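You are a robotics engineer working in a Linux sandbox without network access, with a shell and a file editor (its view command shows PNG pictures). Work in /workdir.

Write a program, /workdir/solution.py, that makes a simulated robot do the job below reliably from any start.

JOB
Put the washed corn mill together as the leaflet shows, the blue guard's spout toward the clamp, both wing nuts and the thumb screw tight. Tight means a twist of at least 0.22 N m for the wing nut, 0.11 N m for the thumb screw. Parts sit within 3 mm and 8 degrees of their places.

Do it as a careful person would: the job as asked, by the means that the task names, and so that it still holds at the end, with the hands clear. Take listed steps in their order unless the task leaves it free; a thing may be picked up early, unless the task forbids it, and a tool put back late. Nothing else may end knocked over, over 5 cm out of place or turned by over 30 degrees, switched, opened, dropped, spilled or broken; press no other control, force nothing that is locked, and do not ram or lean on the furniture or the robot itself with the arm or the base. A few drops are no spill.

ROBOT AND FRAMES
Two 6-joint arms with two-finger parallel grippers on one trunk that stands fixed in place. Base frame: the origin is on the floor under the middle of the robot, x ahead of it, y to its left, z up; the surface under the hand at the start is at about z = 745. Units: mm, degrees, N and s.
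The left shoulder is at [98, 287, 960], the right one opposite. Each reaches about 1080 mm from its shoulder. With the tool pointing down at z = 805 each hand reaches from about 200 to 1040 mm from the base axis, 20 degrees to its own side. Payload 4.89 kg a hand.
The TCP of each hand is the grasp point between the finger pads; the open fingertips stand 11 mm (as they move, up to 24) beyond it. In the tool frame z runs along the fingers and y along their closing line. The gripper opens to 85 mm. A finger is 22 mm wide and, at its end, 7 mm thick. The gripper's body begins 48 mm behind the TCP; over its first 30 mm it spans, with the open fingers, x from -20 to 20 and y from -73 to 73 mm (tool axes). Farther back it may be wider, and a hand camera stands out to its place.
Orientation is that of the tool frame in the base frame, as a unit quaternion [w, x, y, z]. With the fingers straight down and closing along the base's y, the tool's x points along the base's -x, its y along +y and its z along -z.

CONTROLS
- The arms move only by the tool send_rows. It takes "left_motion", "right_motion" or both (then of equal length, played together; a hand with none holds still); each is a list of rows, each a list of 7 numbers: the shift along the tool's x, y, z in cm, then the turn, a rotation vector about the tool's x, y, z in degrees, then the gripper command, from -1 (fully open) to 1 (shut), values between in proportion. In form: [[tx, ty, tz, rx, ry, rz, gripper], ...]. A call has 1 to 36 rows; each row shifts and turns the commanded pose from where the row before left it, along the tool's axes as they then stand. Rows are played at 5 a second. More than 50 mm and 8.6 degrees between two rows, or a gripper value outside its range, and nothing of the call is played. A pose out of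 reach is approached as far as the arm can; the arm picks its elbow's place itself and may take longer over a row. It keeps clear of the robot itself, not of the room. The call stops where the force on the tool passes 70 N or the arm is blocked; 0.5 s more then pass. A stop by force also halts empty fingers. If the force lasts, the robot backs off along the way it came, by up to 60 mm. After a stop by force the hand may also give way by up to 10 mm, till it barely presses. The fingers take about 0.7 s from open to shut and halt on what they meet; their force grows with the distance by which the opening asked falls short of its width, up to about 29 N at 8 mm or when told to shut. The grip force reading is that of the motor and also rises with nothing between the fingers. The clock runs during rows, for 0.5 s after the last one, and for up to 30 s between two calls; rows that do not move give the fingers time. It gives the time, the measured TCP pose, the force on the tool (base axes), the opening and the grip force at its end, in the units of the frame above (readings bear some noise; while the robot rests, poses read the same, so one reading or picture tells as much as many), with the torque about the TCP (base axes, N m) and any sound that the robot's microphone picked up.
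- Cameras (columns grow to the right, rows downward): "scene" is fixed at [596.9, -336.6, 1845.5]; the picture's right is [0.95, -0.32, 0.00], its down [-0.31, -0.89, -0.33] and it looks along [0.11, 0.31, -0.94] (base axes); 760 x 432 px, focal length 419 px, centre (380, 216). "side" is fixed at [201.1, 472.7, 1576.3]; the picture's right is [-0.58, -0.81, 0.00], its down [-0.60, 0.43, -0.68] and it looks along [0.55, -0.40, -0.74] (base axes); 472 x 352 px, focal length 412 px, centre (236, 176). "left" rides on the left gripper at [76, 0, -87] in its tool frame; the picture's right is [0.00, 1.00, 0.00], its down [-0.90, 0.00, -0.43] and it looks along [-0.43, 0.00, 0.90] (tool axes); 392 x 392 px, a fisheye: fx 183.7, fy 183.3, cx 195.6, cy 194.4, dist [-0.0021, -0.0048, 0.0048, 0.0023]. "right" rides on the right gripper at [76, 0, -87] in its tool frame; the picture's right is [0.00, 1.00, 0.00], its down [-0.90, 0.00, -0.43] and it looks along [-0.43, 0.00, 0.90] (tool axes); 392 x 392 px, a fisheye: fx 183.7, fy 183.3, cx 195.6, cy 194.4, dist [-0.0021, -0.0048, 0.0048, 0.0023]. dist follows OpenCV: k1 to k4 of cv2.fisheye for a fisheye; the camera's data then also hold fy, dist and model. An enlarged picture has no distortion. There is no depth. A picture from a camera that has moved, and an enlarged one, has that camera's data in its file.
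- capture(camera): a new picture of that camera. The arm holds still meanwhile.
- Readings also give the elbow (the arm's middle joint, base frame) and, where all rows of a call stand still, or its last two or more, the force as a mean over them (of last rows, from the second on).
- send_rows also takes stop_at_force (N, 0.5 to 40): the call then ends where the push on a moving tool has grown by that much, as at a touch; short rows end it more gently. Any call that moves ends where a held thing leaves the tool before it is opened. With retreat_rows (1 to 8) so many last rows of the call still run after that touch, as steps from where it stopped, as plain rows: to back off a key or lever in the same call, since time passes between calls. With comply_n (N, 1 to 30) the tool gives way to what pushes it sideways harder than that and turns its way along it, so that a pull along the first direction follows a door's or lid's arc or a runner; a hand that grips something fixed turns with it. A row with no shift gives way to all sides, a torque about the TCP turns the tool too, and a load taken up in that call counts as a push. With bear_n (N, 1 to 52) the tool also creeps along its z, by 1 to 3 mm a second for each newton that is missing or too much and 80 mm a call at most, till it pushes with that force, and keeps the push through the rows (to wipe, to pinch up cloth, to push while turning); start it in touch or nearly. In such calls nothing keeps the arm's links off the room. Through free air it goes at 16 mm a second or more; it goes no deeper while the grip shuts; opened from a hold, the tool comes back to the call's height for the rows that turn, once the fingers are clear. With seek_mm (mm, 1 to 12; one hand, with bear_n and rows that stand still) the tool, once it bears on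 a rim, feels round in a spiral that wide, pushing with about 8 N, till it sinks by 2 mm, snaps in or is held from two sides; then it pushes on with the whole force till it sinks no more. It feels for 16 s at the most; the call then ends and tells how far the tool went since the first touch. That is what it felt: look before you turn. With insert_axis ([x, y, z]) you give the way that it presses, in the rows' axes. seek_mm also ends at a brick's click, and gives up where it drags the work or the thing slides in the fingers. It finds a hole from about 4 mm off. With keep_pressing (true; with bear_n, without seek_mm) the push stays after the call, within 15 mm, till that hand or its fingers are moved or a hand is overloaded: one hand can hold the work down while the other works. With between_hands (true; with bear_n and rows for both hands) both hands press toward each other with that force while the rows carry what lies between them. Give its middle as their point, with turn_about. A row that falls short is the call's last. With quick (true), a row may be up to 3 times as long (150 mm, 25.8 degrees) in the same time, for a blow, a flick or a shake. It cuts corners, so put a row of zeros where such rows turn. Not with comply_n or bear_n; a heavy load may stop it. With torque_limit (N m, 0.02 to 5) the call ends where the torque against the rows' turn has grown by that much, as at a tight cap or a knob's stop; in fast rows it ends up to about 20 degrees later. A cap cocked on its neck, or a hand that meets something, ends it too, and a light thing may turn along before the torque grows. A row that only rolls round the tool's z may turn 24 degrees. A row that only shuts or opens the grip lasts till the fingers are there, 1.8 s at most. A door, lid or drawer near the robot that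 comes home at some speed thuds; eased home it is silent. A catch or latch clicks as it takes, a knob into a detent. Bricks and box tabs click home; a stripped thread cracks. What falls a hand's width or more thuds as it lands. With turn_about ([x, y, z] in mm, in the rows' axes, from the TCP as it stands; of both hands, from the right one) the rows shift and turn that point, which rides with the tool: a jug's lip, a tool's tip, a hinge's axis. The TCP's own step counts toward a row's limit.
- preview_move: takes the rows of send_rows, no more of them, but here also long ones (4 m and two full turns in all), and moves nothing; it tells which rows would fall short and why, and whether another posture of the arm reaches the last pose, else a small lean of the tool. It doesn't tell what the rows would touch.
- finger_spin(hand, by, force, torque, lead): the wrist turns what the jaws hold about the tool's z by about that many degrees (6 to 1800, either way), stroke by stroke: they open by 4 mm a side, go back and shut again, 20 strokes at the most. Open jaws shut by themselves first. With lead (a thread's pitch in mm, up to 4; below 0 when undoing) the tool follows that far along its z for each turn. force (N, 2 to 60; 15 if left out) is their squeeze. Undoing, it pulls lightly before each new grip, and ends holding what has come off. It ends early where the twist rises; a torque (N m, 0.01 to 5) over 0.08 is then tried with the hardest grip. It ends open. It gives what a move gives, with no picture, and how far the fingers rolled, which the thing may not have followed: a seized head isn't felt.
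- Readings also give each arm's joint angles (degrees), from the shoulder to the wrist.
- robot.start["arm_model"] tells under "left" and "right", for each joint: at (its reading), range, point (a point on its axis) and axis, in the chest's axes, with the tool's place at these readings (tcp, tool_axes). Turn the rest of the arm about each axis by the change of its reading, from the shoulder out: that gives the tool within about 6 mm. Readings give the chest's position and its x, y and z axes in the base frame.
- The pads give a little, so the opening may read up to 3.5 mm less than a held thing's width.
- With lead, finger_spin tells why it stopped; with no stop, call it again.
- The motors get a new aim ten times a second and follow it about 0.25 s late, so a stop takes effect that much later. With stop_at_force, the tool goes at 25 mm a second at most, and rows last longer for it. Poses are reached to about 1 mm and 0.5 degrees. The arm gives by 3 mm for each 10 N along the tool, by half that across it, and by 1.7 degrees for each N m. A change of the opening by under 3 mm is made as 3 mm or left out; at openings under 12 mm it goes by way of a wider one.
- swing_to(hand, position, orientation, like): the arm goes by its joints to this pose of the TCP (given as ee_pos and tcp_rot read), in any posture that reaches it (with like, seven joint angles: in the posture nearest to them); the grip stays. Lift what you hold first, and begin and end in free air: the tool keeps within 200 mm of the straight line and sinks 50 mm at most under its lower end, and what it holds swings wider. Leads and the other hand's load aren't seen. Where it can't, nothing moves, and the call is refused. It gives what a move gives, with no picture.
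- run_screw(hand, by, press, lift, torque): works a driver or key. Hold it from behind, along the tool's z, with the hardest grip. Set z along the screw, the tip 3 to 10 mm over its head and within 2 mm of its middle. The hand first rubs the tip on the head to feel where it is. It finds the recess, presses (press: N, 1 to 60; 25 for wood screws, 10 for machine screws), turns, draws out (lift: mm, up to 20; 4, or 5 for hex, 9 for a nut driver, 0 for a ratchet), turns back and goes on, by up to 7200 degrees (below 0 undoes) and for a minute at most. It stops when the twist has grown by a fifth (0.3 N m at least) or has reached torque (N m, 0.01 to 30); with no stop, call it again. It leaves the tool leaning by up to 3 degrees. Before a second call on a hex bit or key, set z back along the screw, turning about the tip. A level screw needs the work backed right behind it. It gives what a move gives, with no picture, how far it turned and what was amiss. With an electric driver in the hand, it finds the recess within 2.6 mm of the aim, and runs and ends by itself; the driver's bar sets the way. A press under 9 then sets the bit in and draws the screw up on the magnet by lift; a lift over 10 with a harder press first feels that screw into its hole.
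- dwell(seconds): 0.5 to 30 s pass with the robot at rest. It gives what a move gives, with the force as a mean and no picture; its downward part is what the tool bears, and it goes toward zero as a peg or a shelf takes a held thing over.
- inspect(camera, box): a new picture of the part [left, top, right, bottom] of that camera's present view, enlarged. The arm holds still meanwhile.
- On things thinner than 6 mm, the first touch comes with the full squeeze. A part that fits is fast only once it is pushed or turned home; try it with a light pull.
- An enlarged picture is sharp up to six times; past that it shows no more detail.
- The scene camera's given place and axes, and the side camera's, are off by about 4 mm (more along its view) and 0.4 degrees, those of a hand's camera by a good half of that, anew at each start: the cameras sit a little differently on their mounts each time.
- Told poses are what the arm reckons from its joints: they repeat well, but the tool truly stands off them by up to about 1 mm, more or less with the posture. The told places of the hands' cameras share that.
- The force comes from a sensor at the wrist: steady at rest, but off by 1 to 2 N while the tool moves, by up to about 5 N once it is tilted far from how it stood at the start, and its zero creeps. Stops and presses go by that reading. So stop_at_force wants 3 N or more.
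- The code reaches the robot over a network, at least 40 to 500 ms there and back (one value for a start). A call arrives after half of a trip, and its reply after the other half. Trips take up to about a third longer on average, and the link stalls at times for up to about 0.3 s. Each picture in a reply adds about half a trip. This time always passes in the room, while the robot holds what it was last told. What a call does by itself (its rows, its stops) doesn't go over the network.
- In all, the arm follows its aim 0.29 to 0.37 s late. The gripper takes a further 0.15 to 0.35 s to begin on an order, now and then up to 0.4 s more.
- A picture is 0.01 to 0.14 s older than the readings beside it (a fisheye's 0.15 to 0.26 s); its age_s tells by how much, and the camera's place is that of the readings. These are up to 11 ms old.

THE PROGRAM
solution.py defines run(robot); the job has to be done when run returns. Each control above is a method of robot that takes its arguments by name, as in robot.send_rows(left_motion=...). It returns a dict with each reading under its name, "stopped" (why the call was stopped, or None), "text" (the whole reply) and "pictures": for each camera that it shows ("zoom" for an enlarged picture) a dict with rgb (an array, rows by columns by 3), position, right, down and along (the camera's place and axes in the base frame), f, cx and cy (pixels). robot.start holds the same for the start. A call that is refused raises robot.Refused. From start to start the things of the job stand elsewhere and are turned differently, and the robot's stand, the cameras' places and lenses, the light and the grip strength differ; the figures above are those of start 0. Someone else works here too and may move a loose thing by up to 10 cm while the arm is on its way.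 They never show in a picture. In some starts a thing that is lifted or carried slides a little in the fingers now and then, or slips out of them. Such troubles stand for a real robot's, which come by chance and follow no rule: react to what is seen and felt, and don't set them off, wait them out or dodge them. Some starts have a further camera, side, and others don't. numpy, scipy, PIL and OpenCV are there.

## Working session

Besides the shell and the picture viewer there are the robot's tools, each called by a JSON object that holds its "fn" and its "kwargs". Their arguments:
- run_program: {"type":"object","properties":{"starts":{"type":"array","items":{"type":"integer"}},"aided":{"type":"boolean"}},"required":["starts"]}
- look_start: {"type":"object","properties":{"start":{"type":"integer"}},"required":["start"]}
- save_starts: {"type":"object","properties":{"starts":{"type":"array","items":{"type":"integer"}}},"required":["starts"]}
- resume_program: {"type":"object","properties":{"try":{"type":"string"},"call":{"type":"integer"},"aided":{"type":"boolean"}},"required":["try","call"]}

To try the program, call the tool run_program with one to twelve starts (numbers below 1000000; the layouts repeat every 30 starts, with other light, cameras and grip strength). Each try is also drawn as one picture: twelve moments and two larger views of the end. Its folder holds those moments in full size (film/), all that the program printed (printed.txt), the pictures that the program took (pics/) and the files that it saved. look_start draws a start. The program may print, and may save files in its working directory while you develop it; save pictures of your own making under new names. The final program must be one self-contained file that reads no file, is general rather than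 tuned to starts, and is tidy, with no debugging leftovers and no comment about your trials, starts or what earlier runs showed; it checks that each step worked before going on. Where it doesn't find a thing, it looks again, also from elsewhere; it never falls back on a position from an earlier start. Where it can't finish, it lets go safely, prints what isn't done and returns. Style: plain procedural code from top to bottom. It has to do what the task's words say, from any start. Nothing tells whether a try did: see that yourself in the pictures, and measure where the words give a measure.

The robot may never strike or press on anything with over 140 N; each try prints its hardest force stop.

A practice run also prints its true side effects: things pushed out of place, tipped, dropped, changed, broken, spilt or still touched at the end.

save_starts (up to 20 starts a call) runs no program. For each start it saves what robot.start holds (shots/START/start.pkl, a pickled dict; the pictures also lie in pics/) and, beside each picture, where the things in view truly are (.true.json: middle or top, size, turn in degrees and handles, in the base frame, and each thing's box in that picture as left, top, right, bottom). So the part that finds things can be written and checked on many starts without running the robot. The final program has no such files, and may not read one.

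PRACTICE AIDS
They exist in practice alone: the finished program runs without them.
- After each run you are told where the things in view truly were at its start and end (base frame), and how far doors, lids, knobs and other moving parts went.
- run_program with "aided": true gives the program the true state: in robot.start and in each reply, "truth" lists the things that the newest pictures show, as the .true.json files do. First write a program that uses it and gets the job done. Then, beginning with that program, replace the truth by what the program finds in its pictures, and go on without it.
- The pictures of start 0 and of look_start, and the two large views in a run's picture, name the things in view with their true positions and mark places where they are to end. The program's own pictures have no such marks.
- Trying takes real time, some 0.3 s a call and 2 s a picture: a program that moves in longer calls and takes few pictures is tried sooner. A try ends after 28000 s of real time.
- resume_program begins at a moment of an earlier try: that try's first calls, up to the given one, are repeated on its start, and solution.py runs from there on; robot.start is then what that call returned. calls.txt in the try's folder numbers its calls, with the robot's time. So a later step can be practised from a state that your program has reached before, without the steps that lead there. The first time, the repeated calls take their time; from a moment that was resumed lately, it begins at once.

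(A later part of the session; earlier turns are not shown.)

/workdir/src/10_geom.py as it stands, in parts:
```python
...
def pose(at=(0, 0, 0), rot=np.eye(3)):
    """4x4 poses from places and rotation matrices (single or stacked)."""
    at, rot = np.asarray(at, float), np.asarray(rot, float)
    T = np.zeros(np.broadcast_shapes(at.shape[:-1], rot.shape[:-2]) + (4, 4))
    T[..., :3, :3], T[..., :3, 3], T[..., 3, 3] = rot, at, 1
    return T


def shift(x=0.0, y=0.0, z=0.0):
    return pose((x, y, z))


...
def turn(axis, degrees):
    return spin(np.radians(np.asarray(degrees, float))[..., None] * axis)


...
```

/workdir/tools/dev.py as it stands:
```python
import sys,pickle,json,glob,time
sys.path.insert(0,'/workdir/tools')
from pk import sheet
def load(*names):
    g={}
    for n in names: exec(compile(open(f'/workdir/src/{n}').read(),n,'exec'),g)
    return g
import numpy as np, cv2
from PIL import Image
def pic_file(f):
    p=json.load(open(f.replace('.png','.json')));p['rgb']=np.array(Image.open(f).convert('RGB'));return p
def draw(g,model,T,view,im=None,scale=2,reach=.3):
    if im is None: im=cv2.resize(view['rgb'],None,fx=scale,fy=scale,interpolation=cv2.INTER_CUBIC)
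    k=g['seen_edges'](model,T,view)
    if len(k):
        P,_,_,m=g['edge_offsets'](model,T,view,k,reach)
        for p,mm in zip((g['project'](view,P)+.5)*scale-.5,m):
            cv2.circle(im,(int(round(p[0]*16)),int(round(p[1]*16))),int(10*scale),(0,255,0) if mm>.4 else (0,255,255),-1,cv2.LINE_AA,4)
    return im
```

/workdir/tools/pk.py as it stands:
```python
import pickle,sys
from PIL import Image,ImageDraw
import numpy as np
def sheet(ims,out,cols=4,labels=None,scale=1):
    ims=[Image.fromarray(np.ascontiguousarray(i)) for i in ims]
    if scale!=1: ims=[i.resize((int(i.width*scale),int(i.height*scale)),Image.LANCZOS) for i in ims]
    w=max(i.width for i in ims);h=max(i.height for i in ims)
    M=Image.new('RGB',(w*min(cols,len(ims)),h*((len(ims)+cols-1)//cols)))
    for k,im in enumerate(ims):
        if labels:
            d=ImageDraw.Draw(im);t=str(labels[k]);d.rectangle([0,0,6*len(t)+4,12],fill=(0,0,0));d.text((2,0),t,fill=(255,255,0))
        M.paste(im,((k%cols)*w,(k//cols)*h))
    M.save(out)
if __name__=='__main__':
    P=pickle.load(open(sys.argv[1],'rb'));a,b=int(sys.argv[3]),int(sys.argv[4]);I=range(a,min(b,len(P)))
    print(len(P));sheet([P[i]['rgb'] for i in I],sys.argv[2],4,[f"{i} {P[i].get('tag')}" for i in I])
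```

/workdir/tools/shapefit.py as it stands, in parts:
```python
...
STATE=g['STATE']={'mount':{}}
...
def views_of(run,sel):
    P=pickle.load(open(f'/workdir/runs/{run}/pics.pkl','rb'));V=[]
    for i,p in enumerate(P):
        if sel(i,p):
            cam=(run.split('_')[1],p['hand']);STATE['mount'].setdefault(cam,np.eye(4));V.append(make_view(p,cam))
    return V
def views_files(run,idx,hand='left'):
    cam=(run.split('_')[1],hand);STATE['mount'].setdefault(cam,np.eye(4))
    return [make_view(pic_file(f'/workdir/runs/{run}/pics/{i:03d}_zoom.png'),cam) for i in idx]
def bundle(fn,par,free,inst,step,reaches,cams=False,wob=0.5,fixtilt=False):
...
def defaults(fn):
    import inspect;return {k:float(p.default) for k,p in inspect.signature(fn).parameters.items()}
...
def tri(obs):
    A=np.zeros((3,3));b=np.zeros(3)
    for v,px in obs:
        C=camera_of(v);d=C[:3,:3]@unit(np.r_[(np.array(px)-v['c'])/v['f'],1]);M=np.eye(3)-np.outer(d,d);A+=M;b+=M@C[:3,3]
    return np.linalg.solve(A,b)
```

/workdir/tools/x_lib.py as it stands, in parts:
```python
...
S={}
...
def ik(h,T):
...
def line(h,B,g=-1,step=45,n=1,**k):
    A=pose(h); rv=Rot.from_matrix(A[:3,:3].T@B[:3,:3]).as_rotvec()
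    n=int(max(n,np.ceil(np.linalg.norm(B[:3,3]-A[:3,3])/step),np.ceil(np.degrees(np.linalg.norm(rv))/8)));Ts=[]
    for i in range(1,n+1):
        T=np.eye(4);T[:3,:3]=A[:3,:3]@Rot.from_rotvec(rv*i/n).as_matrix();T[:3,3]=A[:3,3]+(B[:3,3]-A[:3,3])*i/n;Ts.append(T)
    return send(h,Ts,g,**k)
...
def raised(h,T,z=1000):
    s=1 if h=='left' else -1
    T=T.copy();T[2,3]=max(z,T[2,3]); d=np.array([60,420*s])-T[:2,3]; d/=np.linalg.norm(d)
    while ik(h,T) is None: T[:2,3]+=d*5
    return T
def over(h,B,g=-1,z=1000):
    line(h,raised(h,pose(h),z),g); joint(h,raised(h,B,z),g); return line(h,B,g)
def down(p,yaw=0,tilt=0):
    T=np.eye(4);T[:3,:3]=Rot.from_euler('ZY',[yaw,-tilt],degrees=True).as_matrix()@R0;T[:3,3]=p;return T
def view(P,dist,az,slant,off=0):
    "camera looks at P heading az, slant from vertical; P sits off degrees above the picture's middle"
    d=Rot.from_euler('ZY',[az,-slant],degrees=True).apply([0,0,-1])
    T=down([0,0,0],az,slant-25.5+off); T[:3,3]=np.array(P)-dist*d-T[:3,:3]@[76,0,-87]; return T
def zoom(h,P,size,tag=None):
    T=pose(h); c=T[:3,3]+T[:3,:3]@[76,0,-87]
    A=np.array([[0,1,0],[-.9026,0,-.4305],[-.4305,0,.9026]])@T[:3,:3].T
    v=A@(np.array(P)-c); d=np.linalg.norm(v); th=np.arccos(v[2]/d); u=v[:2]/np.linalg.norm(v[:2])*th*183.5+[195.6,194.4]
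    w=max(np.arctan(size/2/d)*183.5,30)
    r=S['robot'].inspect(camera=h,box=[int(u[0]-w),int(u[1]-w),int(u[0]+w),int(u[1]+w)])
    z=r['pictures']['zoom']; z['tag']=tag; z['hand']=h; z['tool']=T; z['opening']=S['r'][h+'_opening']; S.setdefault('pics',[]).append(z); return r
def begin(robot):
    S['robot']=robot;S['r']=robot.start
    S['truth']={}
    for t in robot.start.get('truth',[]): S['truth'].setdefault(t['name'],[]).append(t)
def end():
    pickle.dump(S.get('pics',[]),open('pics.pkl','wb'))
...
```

```bash
cd /workdir; cat > tmp/v2.py <<'EOF'
from shapefit import *
STATE['mount'].update(pickle.load(open('tmp/mount.pkl','rb')))
R='004_start0'
pk=lambda *I:views_of(R,lambda i,p:i in I)
fl=lambda *I:views_files('003_start0',I)
P=lambda x,y,z,yaw=0:pose([x,y,z])@turn(Z,yaw)
out=[]
def go(fn,inst,fixed=(),re=(3,2,2,1.5,1,1,.7,.5,.4,.3,.3),show=(0,1),step=.6,**k):
    par=defaults(fn);bundle.__globals__['print']=lambda *a:None
    bundle(fn,par,[],inst,step,re[:3],fixtilt=k.get('fixtilt',False));bundle.__globals__['print']=print
    m=bundle(fn,par,[n for n in par if n not in fixed],inst,step,re[2:],wob=.3,**k)
    A=[(T,v) for T,V in inst for v in V]
    for i in show: out.append(draw(g,m,*A[i],scale=1.33))
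go(hub,[[P(862,310,754,92),fl(3,6)+pk(26,27)]],('h',),fixtilt=True,show=(1,))
go(ring,[[P(795,394,757)@turn(X,-18)@turn(Z,165)@shift(z=-4.5),fl(8,10)]],show=(1,))
go(guard,[[P(854,175,754,-171)@shift(10.5),fl(17,20)+pk(32,33)]],fixtilt=True,show=(3,))
go(tring,[[P(841,-461,754),pk(6,7)]],fixtilt=True,show=(1,))
go(sleeve,[[P(703,331,754),fl(22,24)]],fixtilt=True,show=(1,))
go(washer,[[P(705,230,764),fl(27,29)]],fixtilt=True,show=(1,))
go(spring,[[P(879,-374,754),pk(3,4,5)]],fixtilt=True,show=(1,))
go(cup,[[P(775,-170,754),pk(0,1,2)],[P(1005,-394,758)@turn(X,180),views_of('005_start2',lambda i,p:p['tag']=='thrust cup')]],fixtilt=True,show=(1,4))
go(nut,[[P(876,375,754,-144),fl(13,15)+pk(29,30,31)]],fixtilt=True,show=(3,))
go(yoke,[[P(930,270,754),fl(31)+pk(26,27,28)]],fixtilt=True,show=(1,2),step=1)
go(hopper,[[P(730,-231,796)@turn(X,90),pk(8,9,10,11)]],show=(0,2),step=1)
V=pk(12,13,14)
for n,o in dict(tip=[(12,211),(123,320),(154,108)],collar=[(112,232),(200,267),(128,168)]).items(): print(n,tri(list(zip(V,o))).round(1))
V=views_of('005_start16',lambda i,p:p['tag']=='auger'); print(tri([(V[0],(42,154)),(V[1],(38,168))]),tri([(V[0],(340,253)),(V[1],(334,241))]))
sheet(out,'tmp/a.png',4)
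EOF
time ./py tmp/v2.py
```

```text
hub {'r': 27.71, 'z0': 0.73, 'z1': 5.76, 'c': 13.07, 'cz': 9.94, 'b': 12.97, 'h': 19.0, 'sq': 6.85}
  at [860.4 309.2 761.3] yaw 95.1 tilt 0.00 agree 553 0.30 wob [0.02 0.02 0.01]
ring {'r': 25.9, 'h': 8.21, 'hx': 19.18}
  at [796.  391.6 754.7] yaw 163.0 tilt 19.27 agree 194 0.21 wob [0.   0.01 0.  ]
guard {'r': 30.22, 'ri': 28.44, 'h': 22.72, 'x0': 29.54, 'x1': 51.78, 'w': 12.29, 'z0': -0.34, 'z1': 19.96}
  at [843.5 170.  758.9] yaw -173.1 tilt 0.00 agree 729 0.27 wob [0.01 0.02 0.  ]
tring {'r': 14.61, 'ri': 6.63, 'h': 0.02}
  at [ 847.5 -459.   755. ] yaw 4.0 tilt 0.00 agree 290 0.76 wob [0.   0.01 0.  ]
sleeve {'r': 8.63, 'ri': 5.79, 'h': 26.79}
  at [704.  326.2 757. ] yaw -0.4 tilt 0.00 agree 69 0.22 wob [0. 0. 0.]
washer {'r': 11.52, 'ri': 4.93, 'h': 2.03}
  at [702.9 225.4 770. ] yaw -1.3 tilt 0.00 agree 61 0.20 wob [0. 0. 0.]
spring {'r': 10.85, 'ri': 8.77, 'h': 11.81, 'z0': 2.13}
  at [ 882.1 -372.4  752. ] yaw -17.4 tilt 0.00 agree 291 0.31 wob [0.   0.01 0.  ]
cup {'r': 12.04, 'ri': 6.1, 'd': 7.03, 'h': 11.55, 't': 13.0}
  at [ 776.9 -169.7  755.4] yaw 4.4 tilt 0.00 agree 87 0.23 wob [0. 0. 0.]
  at [1004.8 -394.3  758.7] yaw -6.2 tilt 180.00 agree 504 0.64 wob [0.04 0.05 0.04]
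nut {'r': 9.29, 'ri': 5.52, 'h': 7.01, 'w': 1.48, 'x0': 8.29, 'z0': 3.37, 'x1': 12.04, 'z1': 1.71, 'x2': 20.29, 'z2': 15.94, 'x3': 17.92, 'z3': 22.83, 'x4': 11.62, 'z4': 17.73, 'z5': 8.63}
  at [875.4 374.3 755.1] yaw -144.5 tilt 0.00 agree 205 0.15 wob [0.   0.01 0.  ]
yoke {'er': 12.15, 'ei': 5.31, 'eh': 11.03, 'w': 9.1, 't': 6.17, 'y0': 37.99, 'y1': 30.47, 'z1': 35.7, 'y2': 23.55, 'z2': 50.19, 'cr': 9.31, 'ci': 7.61, 'c0': 38.65, 'c1': 52.86, 'y3': 21.12, 'z3': 36.18, 'y4': 19.95, 'z4': 42.28, 'y5': 31.88}
  at [932.4 267.8 756. ] yaw 0.6 tilt 0.00 agree 1540 0.28 wob [0.04 0.02 0.02]
hopper {'r0': 13.02, 'ri': 11.28, 'l0': 26.02, 'r1': 18.57, 'l1': 47.43, 'R': 43.75, 'L': 96.87, 'Ri': 43.73}
  at [ 729.9 -229.   805.8] yaw -0.1 tilt 91.01 agree 1032 0.41 wob [0.01 0.03 0.02]
tip [ 929.  -401.8  775.4]
collar [ 940.6 -385.8  770.2]
[ 819.98385102 -253.8247628   769.80044256] [ 868.82291698 -126.29071383  765.41617225]
real	0m23.004s
user	0m22.652s
sys	0m0.151s
```

View /workdir/tmp/a.png

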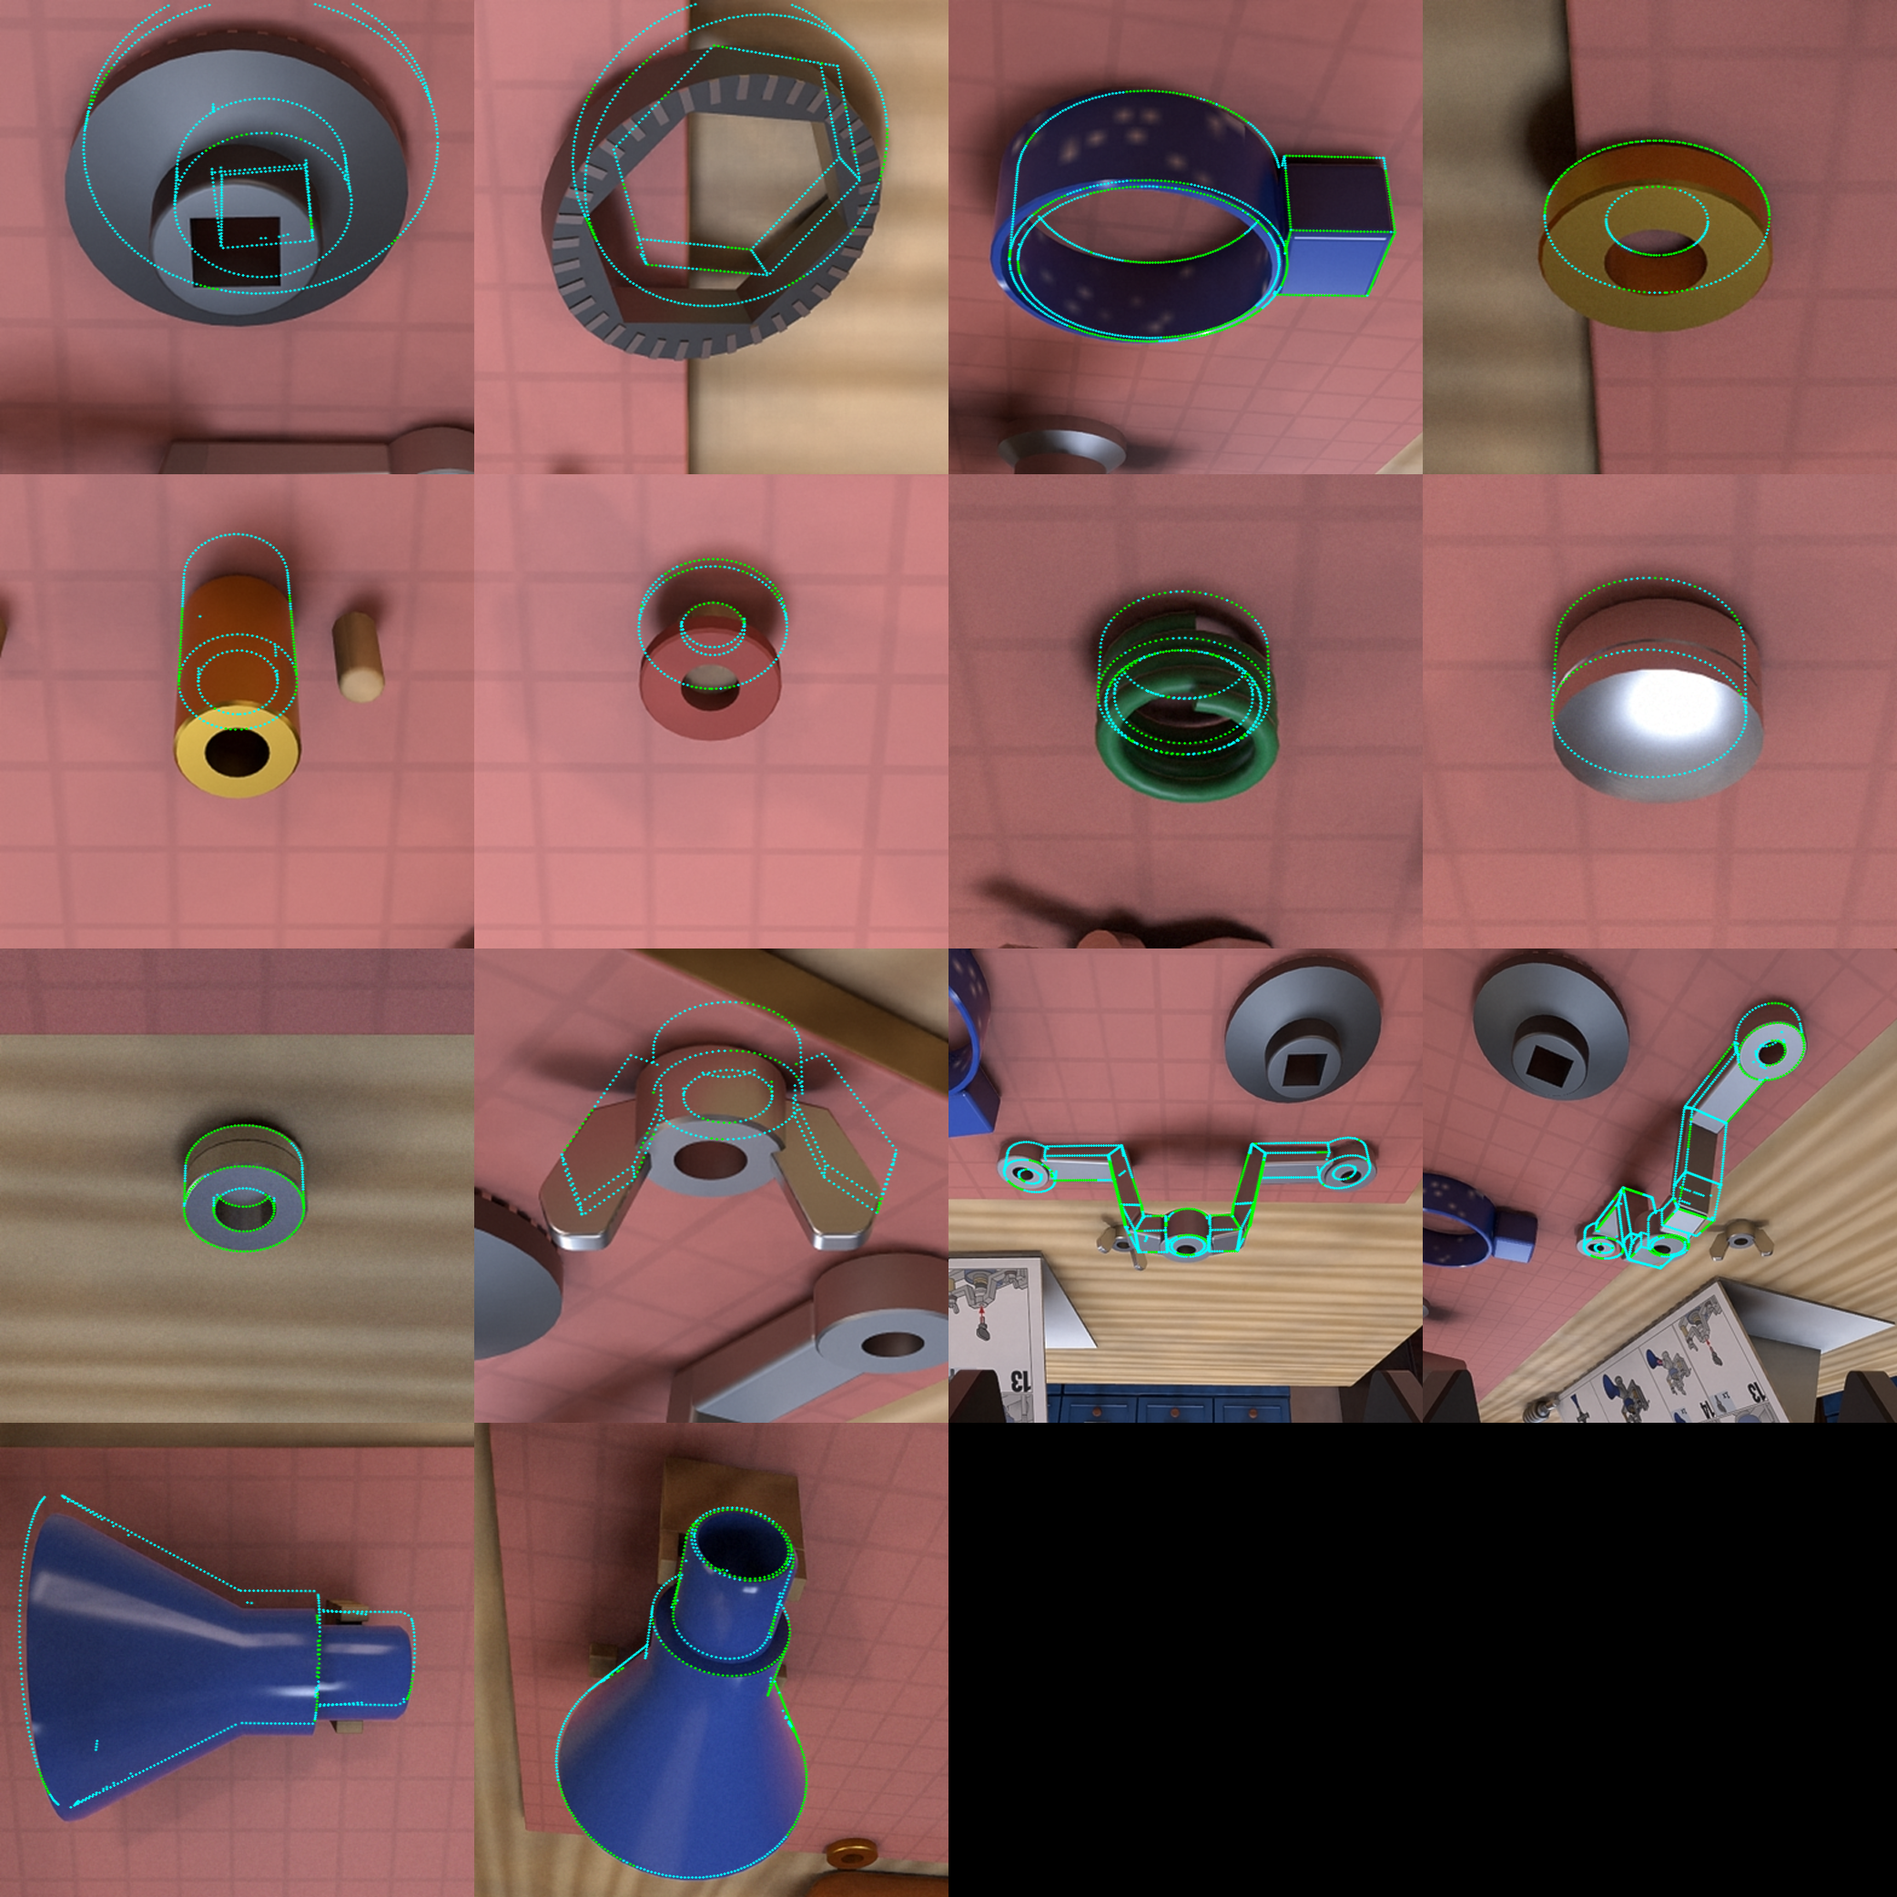

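```bash
cd /workdir; cat > tmp/v.py <<'EOF'
from shapefit import *
R='004_start0'
pk=lambda *I:views_of(R,lambda i,p:i in I)
inst=[[pose([787,35,754])@turn(Z,-15)@shift(48),pk(19,20,21,22,23,24,25)]]
par=defaults(body)
m=bundle(body,par,[],inst,1.5,(3,2,1.5,1,.7,.5,.4,.3),cams=True,fixtilt=True)
M=pickle.load(open('tmp/mount.pkl','rb'));M.update(STATE['mount']);M[('start0','left')]=np.eye(4);pickle.dump(M,open('tmp/mount.pkl','wb'))
EOF
./py tmp/v.py; sed -i 's/scale=1.33/scale=1.0/' tmp/v2.py; ./py tmp/v2.py
```

```text
body {'top': 85.0, 'th': 8.0, 'fr': 34.0, 'hx': 19.0, 'hh': 4.0, 'bore': 15.85, 'sy': 78.0, 'sr': 3.9, 'st': 144.0, 'aw': 13.8, 'ae': 11.0, 'al': 88.6, 'so': 18.9, 'si': 13.7, 'sz': 55.0, 'sx': 58.0, 'br': 21.0, 'bn': 15.5, 'bz': 22.0, 'fo': 24.0, 'fz': 5.7, 'p0': -91.0, 'p1': -81.5, 'pw': 34.0, 'pz': 80.5, 'nr': 13.0, 'j0': -141.0, 'j1': -131.3, 'jw': 13.0, 'jz': 68.5, 'jb': 11.0, 'tx': -149.6, 'tl': 26.0, 'px': -108.0}
  at [833.   21.9 751.2] yaw -15.2 tilt 0.00 agree 8343 0.60 wob [0.08 0.14 0.17]
   ('start0', 'left') [-0.95  0.47  4.09] [-0.25  0.09 -0.33]
   ('start0', 'right') [ 0.14 -1.4   3.35] [-0.08  0.15 -0.06]
hub {'r': 27.8, 'z0': 5.89, 'z1': 5.9, 'c': 13.11, 'cz': 9.34, 'b': 12.78, 'h': 19.0, 'sq': 6.72}
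  at [860.5 311.3 747.7] yaw 93.6 tilt 0.00 agree 884 0.48 wob [0.08 0.05 0.04]
ring {'r': 26.89, 'h': 8.57, 'hx': 19.5}
  at [790.2 392.3 756.1] yaw 164.2 tilt 17.70 agree 793 0.81 wob [0.   0.21 0.  ]
guard {'r': 31.35, 'ri': 29.16, 'h': 22.61, 'x0': 29.26, 'x1': 52.91, 'w': 11.4, 'z0': -0.26, 'z1': 20.74}
  at [843.5 172.9 748.4] yaw -170.5 tilt 0.00 agree 1404 0.51 wob [0.03 0.06 0.02]
tring {'r': 13.43, 'ri': 6.09, 'h': 5.97}
  at [ 839.  -461.1  752.6] yaw -0.7 tilt 0.00 agree 331 0.92 wob [0.   0.02 0.  ]
sleeve {'r': 9.28, 'ri': 4.59, 'h': 30.62}
  at [703.2 330.  750.1] yaw -3.9 tilt 0.00 agree 178 0.60 wob [0. 0. 0.]
washer {'r': 11.57, 'ri': 4.63, 'h': 3.31}
  at [707.3 228.6 758. ] yaw -0.7 tilt 0.00 agree 150 0.52 wob [0. 0. 0.]
spring {'r': 10.75, 'ri': 8.78, 'h': 13.47, 'z0': 0.44}
  at [ 877.5 -373.9  751.4] yaw -19.2 tilt 0.00 agree 687 0.69 wob [0.01 0.02 0.  ]
cup {'r': 12.34, 'ri': 6.14, 'd': 6.91, 'h': 11.19, 't': 13.0}
  at [ 774.2 -170.4  751. ] yaw 2.1 tilt 0.00 agree 233 0.61 wob [0.   0.01 0.01]
  at [1005.  -394.4  758.5] yaw -4.5 tilt 180.00 agree 488 0.62 wob [0.02 0.03 0.01]
nut {'r': 8.87, 'ri': 4.42, 'h': 10.38, 'w': 1.77, 'x0': 7.41, 'z0': 1.76, 'x1': 14.04, 'z1': 3.98, 'x2': 20.61, 'z2': 16.19, 'x3': 18.57, 'z3': 21.65, 'x4': 12.75, 'z4': 22.47, 'z5': 10.34}
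  at [876.3 374.2 747.7] yaw -144.3 tilt 0.00 agree 478 0.39 wob [0.04 0.01 0.04]
yoke {'er': 12.33, 'ei': 4.1, 'eh': 9.73, 'w': 7.88, 't': 6.88, 'y0': 36.87, 'y1': 27.22, 'z1': 44.93, 'y2': 22.44, 'z2': 48.26, 'cr': 11.92, 'ci': 3.96, 'c0': 37.29, 'c1': 51.35, 'y3': 30.39, 'z3': 31.77, 'y4': 18.92, 'z4': 38.18, 'y5': 28.23}
  at [929.8 269.7 748.8] yaw -0.3 tilt 0.00 agree 2530 0.44 wob [0.04 0.01 0.03]
hopper {'r0': 13.33, 'ri': 10.77, 'l0': 25.74, 'r1': 17.88, 'l1': 44.47, 'R': 42.96, 'L': 95.56, 'Ri': 40.92}
  at [ 728.9 -231.3  794.8] yaw 0.2 tilt 89.89 agree 1527 0.66 wob [0.05 0.03 0.04]
tip [ 929.1 -403.3  764.9]
collar [ 940.4 -387.4  759.8]
[ 819.98385102 -253.8247628   769.80044256] [ 868.82291698 -126.29071383  765.41617225]
```

View /workdir/tmp/a.png

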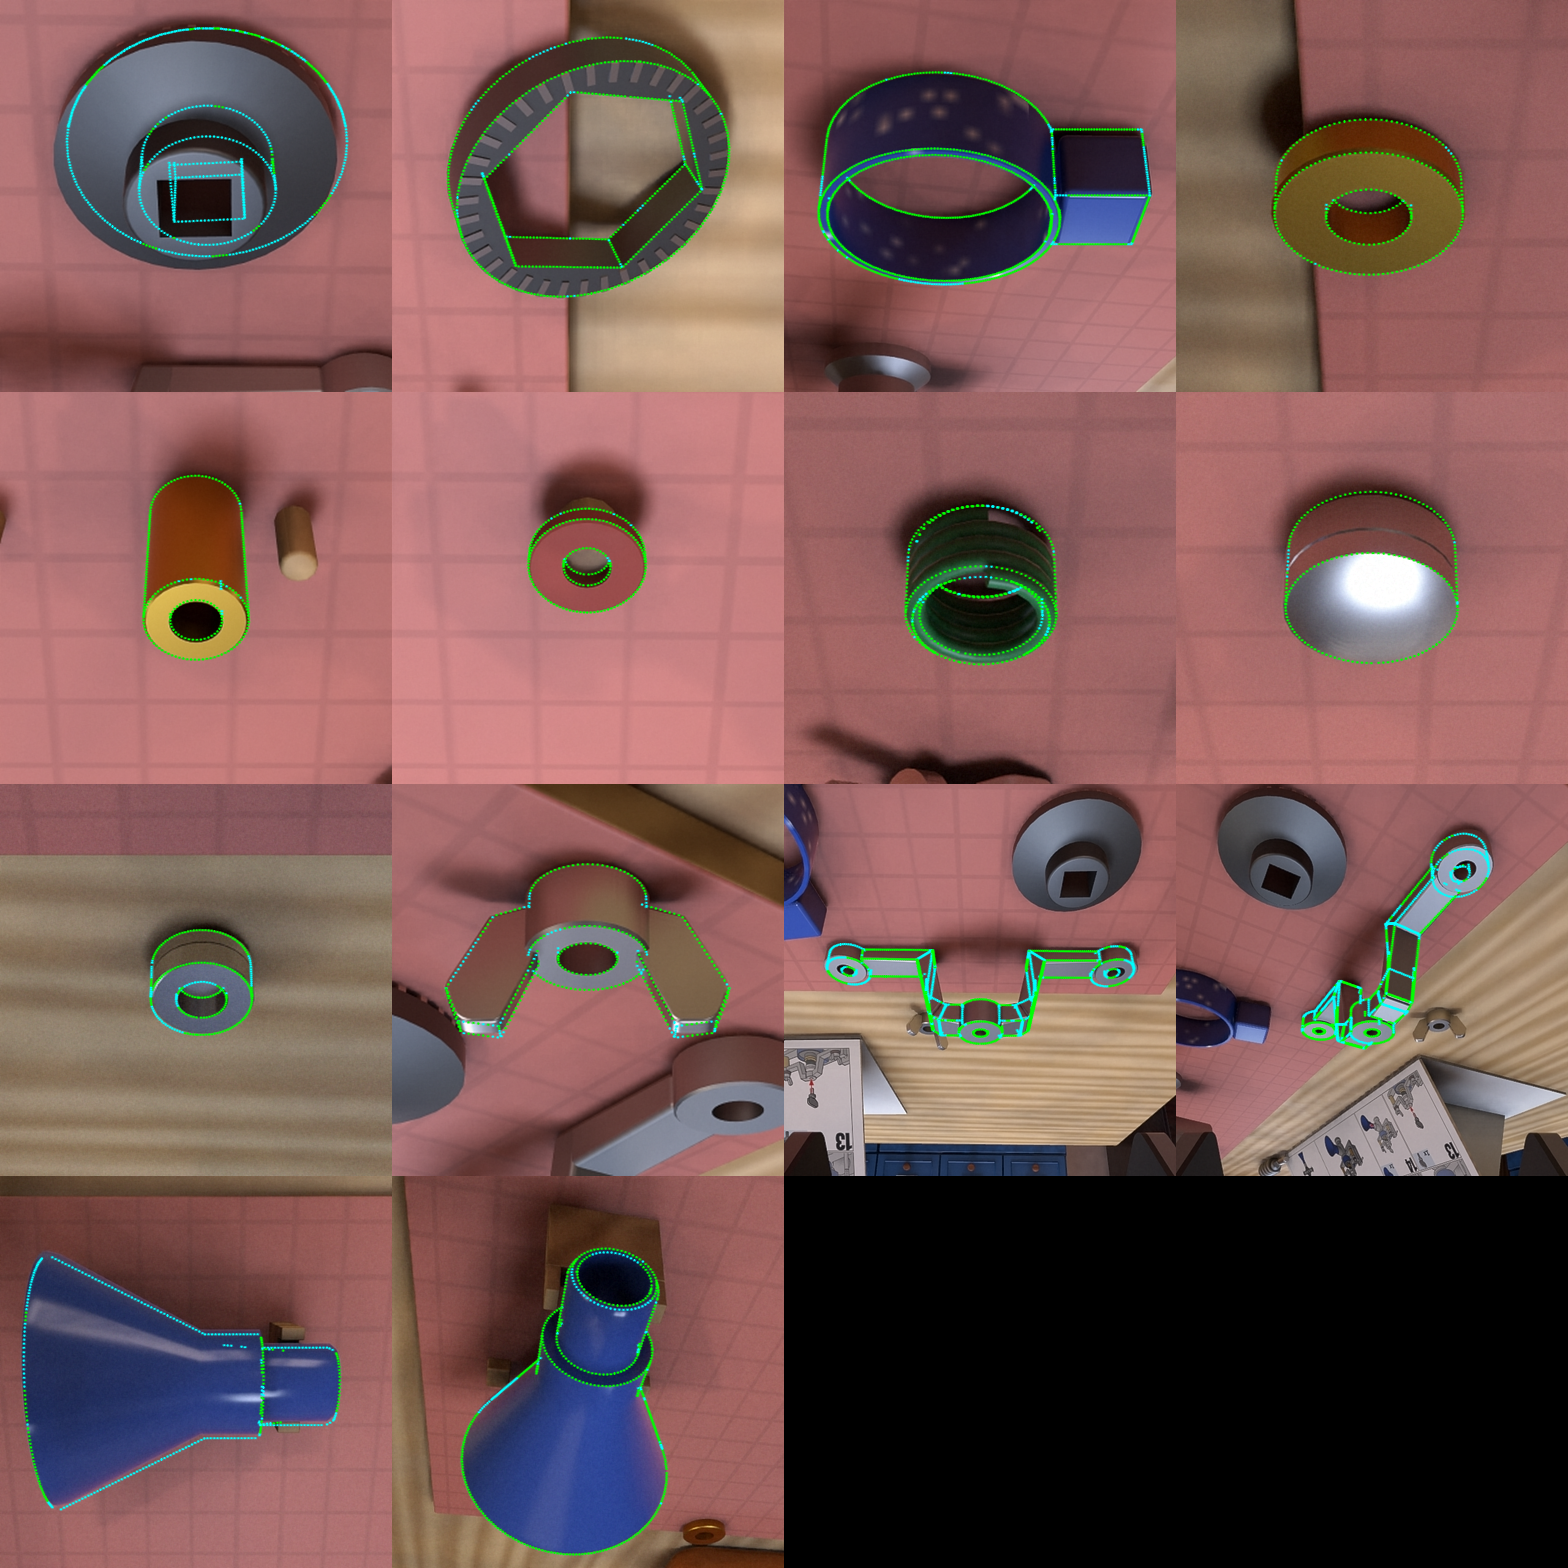

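```bash
cd /workdir; cat > tools/x_lib2.py <<'EOF'
def still(h,g=-1,n=2): S['r']=S['robot'].send_rows(**{h+'_motion':[[0,0,0,0,0,0,g]]*n})
def fixed(cam,h,size,tag):
    p=S['robot'].start['pictures'][cam];T=pose(h);d=T[:3,3]-70*T[:3,2]+20*T[:3,0]-p['position'];z=d@p['along'];u=np.array([d@p['right'],d@p['down']])/z*p['f']+[p['cx'],p['cy']];w=size/2/z*p['f']
    r=S['robot'].inspect(camera=cam,box=[int(u[0]-w*1.76),int(u[1]-w),int(u[0]+w*1.76),int(u[1]+w)]);z=r['pictures']['zoom'];z.update(tag=tag,hand=cam,tool=T,opening=S['r'][h+'_opening']);S.setdefault('pics',[]).append(z)
def run(robot):
    begin(robot)
    T=S['truth']
    b=T['mill body'][0]; a=np.radians(b['yaw']); ex=np.array([np.cos(a),np.sin(a),0]); c=np.array(b['centre']); ax=c+48*ex
    for h,park,s in (('right',[450,550,1050],1),('left',[450,-550,1050],-1)):
        over('left' if h=='right' else 'right',down(park),z=1050)
        over(h,down([720,-250*s,1000]))
        for gr in (-1,-.5,0,.5,1):
            still(h,gr,8); P=pose(h); w=S['r'][h+'_opening']/2; print(h,gr,w*2,S['r'][h+'_gripper_force'])
            for y in ((-w-4,w+4) if gr<1 else (0,)): zoom(h,P[:3,3]+P[:3,:3]@[0,y,5],50,'finger')
        still(h,-1,5)
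        for az,sl,d in ((0,15,300),(0,60,330),(60,10,260),(50,55,330),(95,50,330),(-45,50,330),(120,20,300),(-80,15,300),(20,35,230),(160,0,260)):
            V=view(ax+[0,0,10],d,az*s,sl,10); q=ik(h,V)
            if q is None or abs(q[5])>2.9: print('skip',h,az,sl); continue
            over(h,V,z=1020); still(h); zoom(h,ax+[0,0,10],190,'body')
        names=[('hub burr',75),('wing nut',50),('mill yoke',190),('meal guard',100),('spacer sleeve',50),('fibre washer',50),('ring burr',70)] if h=='left' else [('mill hopper',130),('mill spring',45),('thrust cup',45),('thrust ring',45),('auger',150),('screw',75)]
        for n,sz in names:
            P=T[n][0]['centre'] if n in T else SCREW[tuple(b['centre'][:2])]
            for az,sl in ((0,10),(0,45),(-65,42),(65,42)):
                V=view(P,260,az,sl,5); q=ik(h,V)
                if q is None or abs(q[5])>2.9: print('skip',n,az,sl); continue
                over(h,V,z=980); still(h); zoom(h,P,sz,n)
        line(h,raised(h,pose(h),1050))
    if b['centre'][0]==795:
      h='left'
      for roll in (0,90):
        V=down([850,60,1100],0,88); V[:3,:3]=V[:3,:3]@Rot.from_euler('z',roll+(180 if roll==0 else 0)*0,degrees=True).as_matrix()
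        over(h,V,z=1100)
        for gr in (-1,0,1): still(h,gr,8); fixed('scene',h,260,'hand')
    end()
SCREW={(795,-13):[990,-430,760],(836,-21):[828,-392,760]}
EOF
./py - <<'EOF'
from dev import *
for s,px in ((16,(1339-760,544-432)),(9,(597,672-432))):
    p=json.load(open(f'shots/{s}/pics/000_scene.json'));d=np.array(p['along'])+np.array(p['right'])*(px[0]-p['cx'])/p['f']+np.array(p['down'])*(px[1]-p['cy'])/p['f'];print(np.array(p['position'])+d*(760-p['position'][2])/d[2])
EOF
```

```text
[ 960.09143032 -422.25641539  760.        ]
[ 831.29046089 -389.20479354  760.        ]
```

```bash
cd /workdir; sed -i 's/\[990,-430,760\]/[960,-422,760]/; s/\[828,-392,760\]/[831,-389,760]/' tools/x_lib2.py; cat tools/x_lib.py tools/x_lib2.py > solution.py
```

```text
(no output)
```

{"fn": "run_program", "kwargs": {"starts": [16,9], "aided": true}}

```text
start 16: the program ran to its end; ended at 565 s after 412 calls; force stops 0; side effects: none; picture: runs/006_start16/film.png
truly, at the start (base frame, mm): mill body middle [795.0, -13.0, 826.0], turned -178.0 degrees; auger middle [844.0, -190.0, 769.0], turned 160.0 degrees; ring burr middle [798.0, 368.0, 758.0], turned 54.0 degrees; hub burr middle [785.0, 260.0, 763.0], turned -90.0 degrees; meal guard middle [841.0, 136.0, 765.0], turned -159.0 degrees; thrust ring middle [768.0, -450.0, 757.0], turned -149.0 degrees; mill spring middle [856.0, -422.0, 761.0], turned -164.0 degrees; thrust cup middle [770.0, -175.0, 760.0], turned -34.0 degrees; mill yoke middle [947.0, 347.0, 779.0], turned -149.0 degrees; spacer sleeve middle [735.0, 289.0, 769.0], turned -1.0 degrees; fibre washer middle [705.0, 230.0, 766.0], turned -90.0 degrees; spacer sleeve middle [725.0, 388.0, 769.0], turned -163.0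 degrees; fibre washer middle [705.0, 170.0, 766.0], turned -90.0 degrees; mill hopper middle [730.0, -279.0, 796.0], turned 90.0 degrees; wing nut middle [863.0, 335.0, 764.0], turned -90.0 degrees; wing nut middle [863.0, 250.0, 764.0], turned -90.0 degrees
truly, at the end (base frame, mm): mill body middle [795.0, -13.0, 826.0], turned -178.0 degrees; auger middle [844.0, -190.0, 769.0], turned 160.0 degrees; ring burr middle [798.0, 368.0, 758.0], turned 54.0 degrees; hub burr middle [785.0, 260.0, 763.0], turned -90.0 degrees; meal guard middle [841.0, 136.0, 765.0], turned -159.0 degrees; thrust ring middle [768.0, -450.0, 757.0], turned -149.0 degrees; mill spring middle [856.0, -422.0, 761.0], turned -164.0 degrees; thrust cup middle [770.0, -175.0, 760.0], turned -34.0 degrees; mill yoke middle [947.0, 347.0, 779.0], turned -149.0 degrees; spacer sleeve middle [735.0, 289.0, 769.0], turned -1.0 degrees; fibre washer middle [705.0, 230.0, 766.0], turned -90.0 degrees; spacer sleeve middle [725.0, 388.0, 769.0], turned -163.0 degrees; fibre washer middle [705.0, 170.0, 766.0], turned -90.0 degrees; mill hopper middle [730.0, -279.0, 796.0], turned 90.0 degrees; wing nut middle [863.0, 335.0, 764.0], turned -90.0 degrees; wing nut middle [863.0, 250.0, 764.0], turned -90.0 degrees
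right -1 85.2 0.1
right -0.5 63.9 0.0
right 0 41.9 0.2
right 0.5 21.1 0.0
right 1 0.0 18.2
skip screw 0 10
left -1 85.2 0.0
left -0.5 64.5 0.0
left 0 42.5 0.0
left 0.5 21.1 0.1
left 1 0.0 17.5
skip mill yoke 0 10

start 9: the program ran to its end; ended at 458 s after 299 calls; force stops 0; side effects: none; picture: runs/006_start9/film.png
truly, at the start (base frame, mm): mill body middle [836.0, -21.0, 826.0], turned -1.0 degrees; auger middle [827.0, -159.0, 769.0], turned 107.0 degrees; ring burr middle [902.0, 385.0, 758.0], turned -49.0 degrees; hub burr middle [884.0, 271.0, 763.0], turned -89.0 degrees; meal guard middle [896.0, 177.0, 765.0], turned -179.0 degrees; thrust ring middle [1017.0, -357.0, 757.0], turned 140.0 degrees; mill spring middle [963.0, -390.0, 761.0], turned -28.0 degrees; thrust cup middle [1067.0, -337.0, 760.0], turned 158.0 degrees; mill yoke middle [1048.0, 377.0, 779.0], turned -13.0 degrees; spacer sleeve middle [828.0, 398.0, 769.0], turned -30.0 degrees; fibre washer middle [804.0, 240.0, 766.0], turned -89.0 degrees; spacer sleeve middle [831.0, 340.0, 769.0], turned 156.0 degrees; fibre washer middle [805.0, 180.0, 766.0], turned -89.0 degrees; mill hopper middle [837.0, -269.0, 796.0], turned 91.0 degrees; wing nut middle [961.0, 348.0, 764.0], turned -89.0 degrees; wing nut middle [940.0, 244.0, 764.0], turned 76.0 degrees
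truly, at the end (base frame, mm): mill body middle [836.0, -21.0, 826.0], turned -1.0 degrees; auger middle [827.0, -159.0, 769.0], turned 107.0 degrees; ring burr middle [902.0, 385.0, 758.0], turned -49.0 degrees; hub burr middle [884.0, 271.0, 763.0], turned -89.0 degrees; meal guard middle [896.0, 177.0, 765.0], turned -179.0 degrees; thrust ring middle [1017.0, -357.0, 757.0], turned 140.0 degrees; mill spring middle [963.0, -390.0, 761.0], turned -28.0 degrees; thrust cup middle [1067.0, -337.0, 760.0], turned 158.0 degrees; mill yoke middle [1048.0, 377.0, 779.0], turned -13.0 degrees; spacer sleeve middle [828.0, 398.0, 769.0], turned -30.0 degrees; fibre washer middle [804.0, 240.0, 766.0], turned -89.0 degrees; spacer sleeve middle [831.0, 340.0, 769.0], turned 156.0 degrees; fibre washer middle [805.0, 180.0, 766.0], turned -89.0 degrees; mill hopper middle [837.0, -269.0, 796.0], turned 91.0 degrees; wing nut middle [961.0, 348.0, 764.0], turned -89.0 degrees; wing nut middle [940.0, 244.0, 764.0], turned 76.0 degrees
right -1 85.2 0.1
right -0.5 64.5 0.2
right 0 42.5 0.0
right 0.5 21.2 0.1
right 1 0.0 21.6
skip right 0 15
skip right 60 10
skip right 120 20
skip right -80 15
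skip mill spring 0 10
skip thrust cup 0 10
skip thrust cup -65 42
skip thrust cup 65 42
skip thrust ring 0 10
skip thrust ring -65 42
left -1 85.2 0.0
left -0.5 64.5 0.1
left 0 42.5 0.1
left 0.5 21.2 0.0
left 1 0.0 21.0
skip left 0 15
skip left 60 10
skip left -45 50
skip left 120 20
skip left -80 15
skip wing nut 0 10
skip mill yoke 0 10
skip mill yoke -65 42
skip mill yoke 65 42
skip meal guard 0 10
skip ring burr 0 10
```

```bash
cd /workdir; cat > tmp/v.py <<'EOF'
from dev import *
P=pickle.load(open('runs/006_start16/pics.pkl','rb'))
print([(i,p['tag']) for i,p in enumerate(P) if i==0 or P[i-1]['tag']!=p['tag']])
H=[p for p in P if p['tag']=='hand']
ims=[]
for p,ax in zip(H,(1,1,1,0,0,0)):
    T=p['tool']; n=np.array(p['along'])@T[:3,:3]; ax=1 if abs(n[0])>abs(n[1]) else 0
    u,v=np.meshgrid(np.arange(-240,40,.5),np.arange(-120,120,.5));W=T[:3,3]+u[...,None]*T[:3,2]+v[...,None]*T[:3,ax]-p['position']
    z=W@p['along'];im=cv2.remap(p['rgb'],(W@p['right']/z*p['f']+p['cx']).astype('f4'),(W@p['down']/z*p['f']+p['cy']).astype('f4'),1)
    im=(255*(im/255)**.6).astype('u1')
    for a in range(-240,40,20): im[::4,(a+240)*2]=(255,255,0) if a%100==0 else (0,160,0)
    for a in range(-120,120,20): im[(a+120)*2,::4]=(255,255,0) if a%100==0 else (0,160,0)
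    ims.append(im);print(ax,n.round(2),p['opening'])
sheet(ims,'tmp/a.png',3)
F=[p for p in P if p['tag']=='finger'];sheet([(255*(p['rgb']/255)**.6).astype('u1') for p in (F[0],F[1],F[4],F[8])],'tmp/b.png',4)
EOF
./py tmp/v.py
```

```text
[(0, 'finger'), (9, 'body'), (19, 'mill hopper'), (23, 'mill spring'), (27, 'thrust cup'), (31, 'thrust ring'), (35, 'auger'), (39, 'screw'), (42, 'finger'), (51, 'body'), (61, 'hub burr'), (65, 'wing nut'), (69, 'mill yoke'), (72, 'meal guard'), (76, 'spacer sleeve'), (80, 'fibre washer'), (84, 'ring burr'), (88, 'hand')]
1 [ 0.98 -0.01  0.19] 85.2
1 [ 0.98 -0.01  0.19] 42.8
1 [ 0.98 -0.01  0.19] 0.0
0 [-0.01 -0.98  0.19] 85.2
0 [-0.01 -0.98  0.19] 42.5
0 [-0.01 -0.98  0.19] 0.0
```

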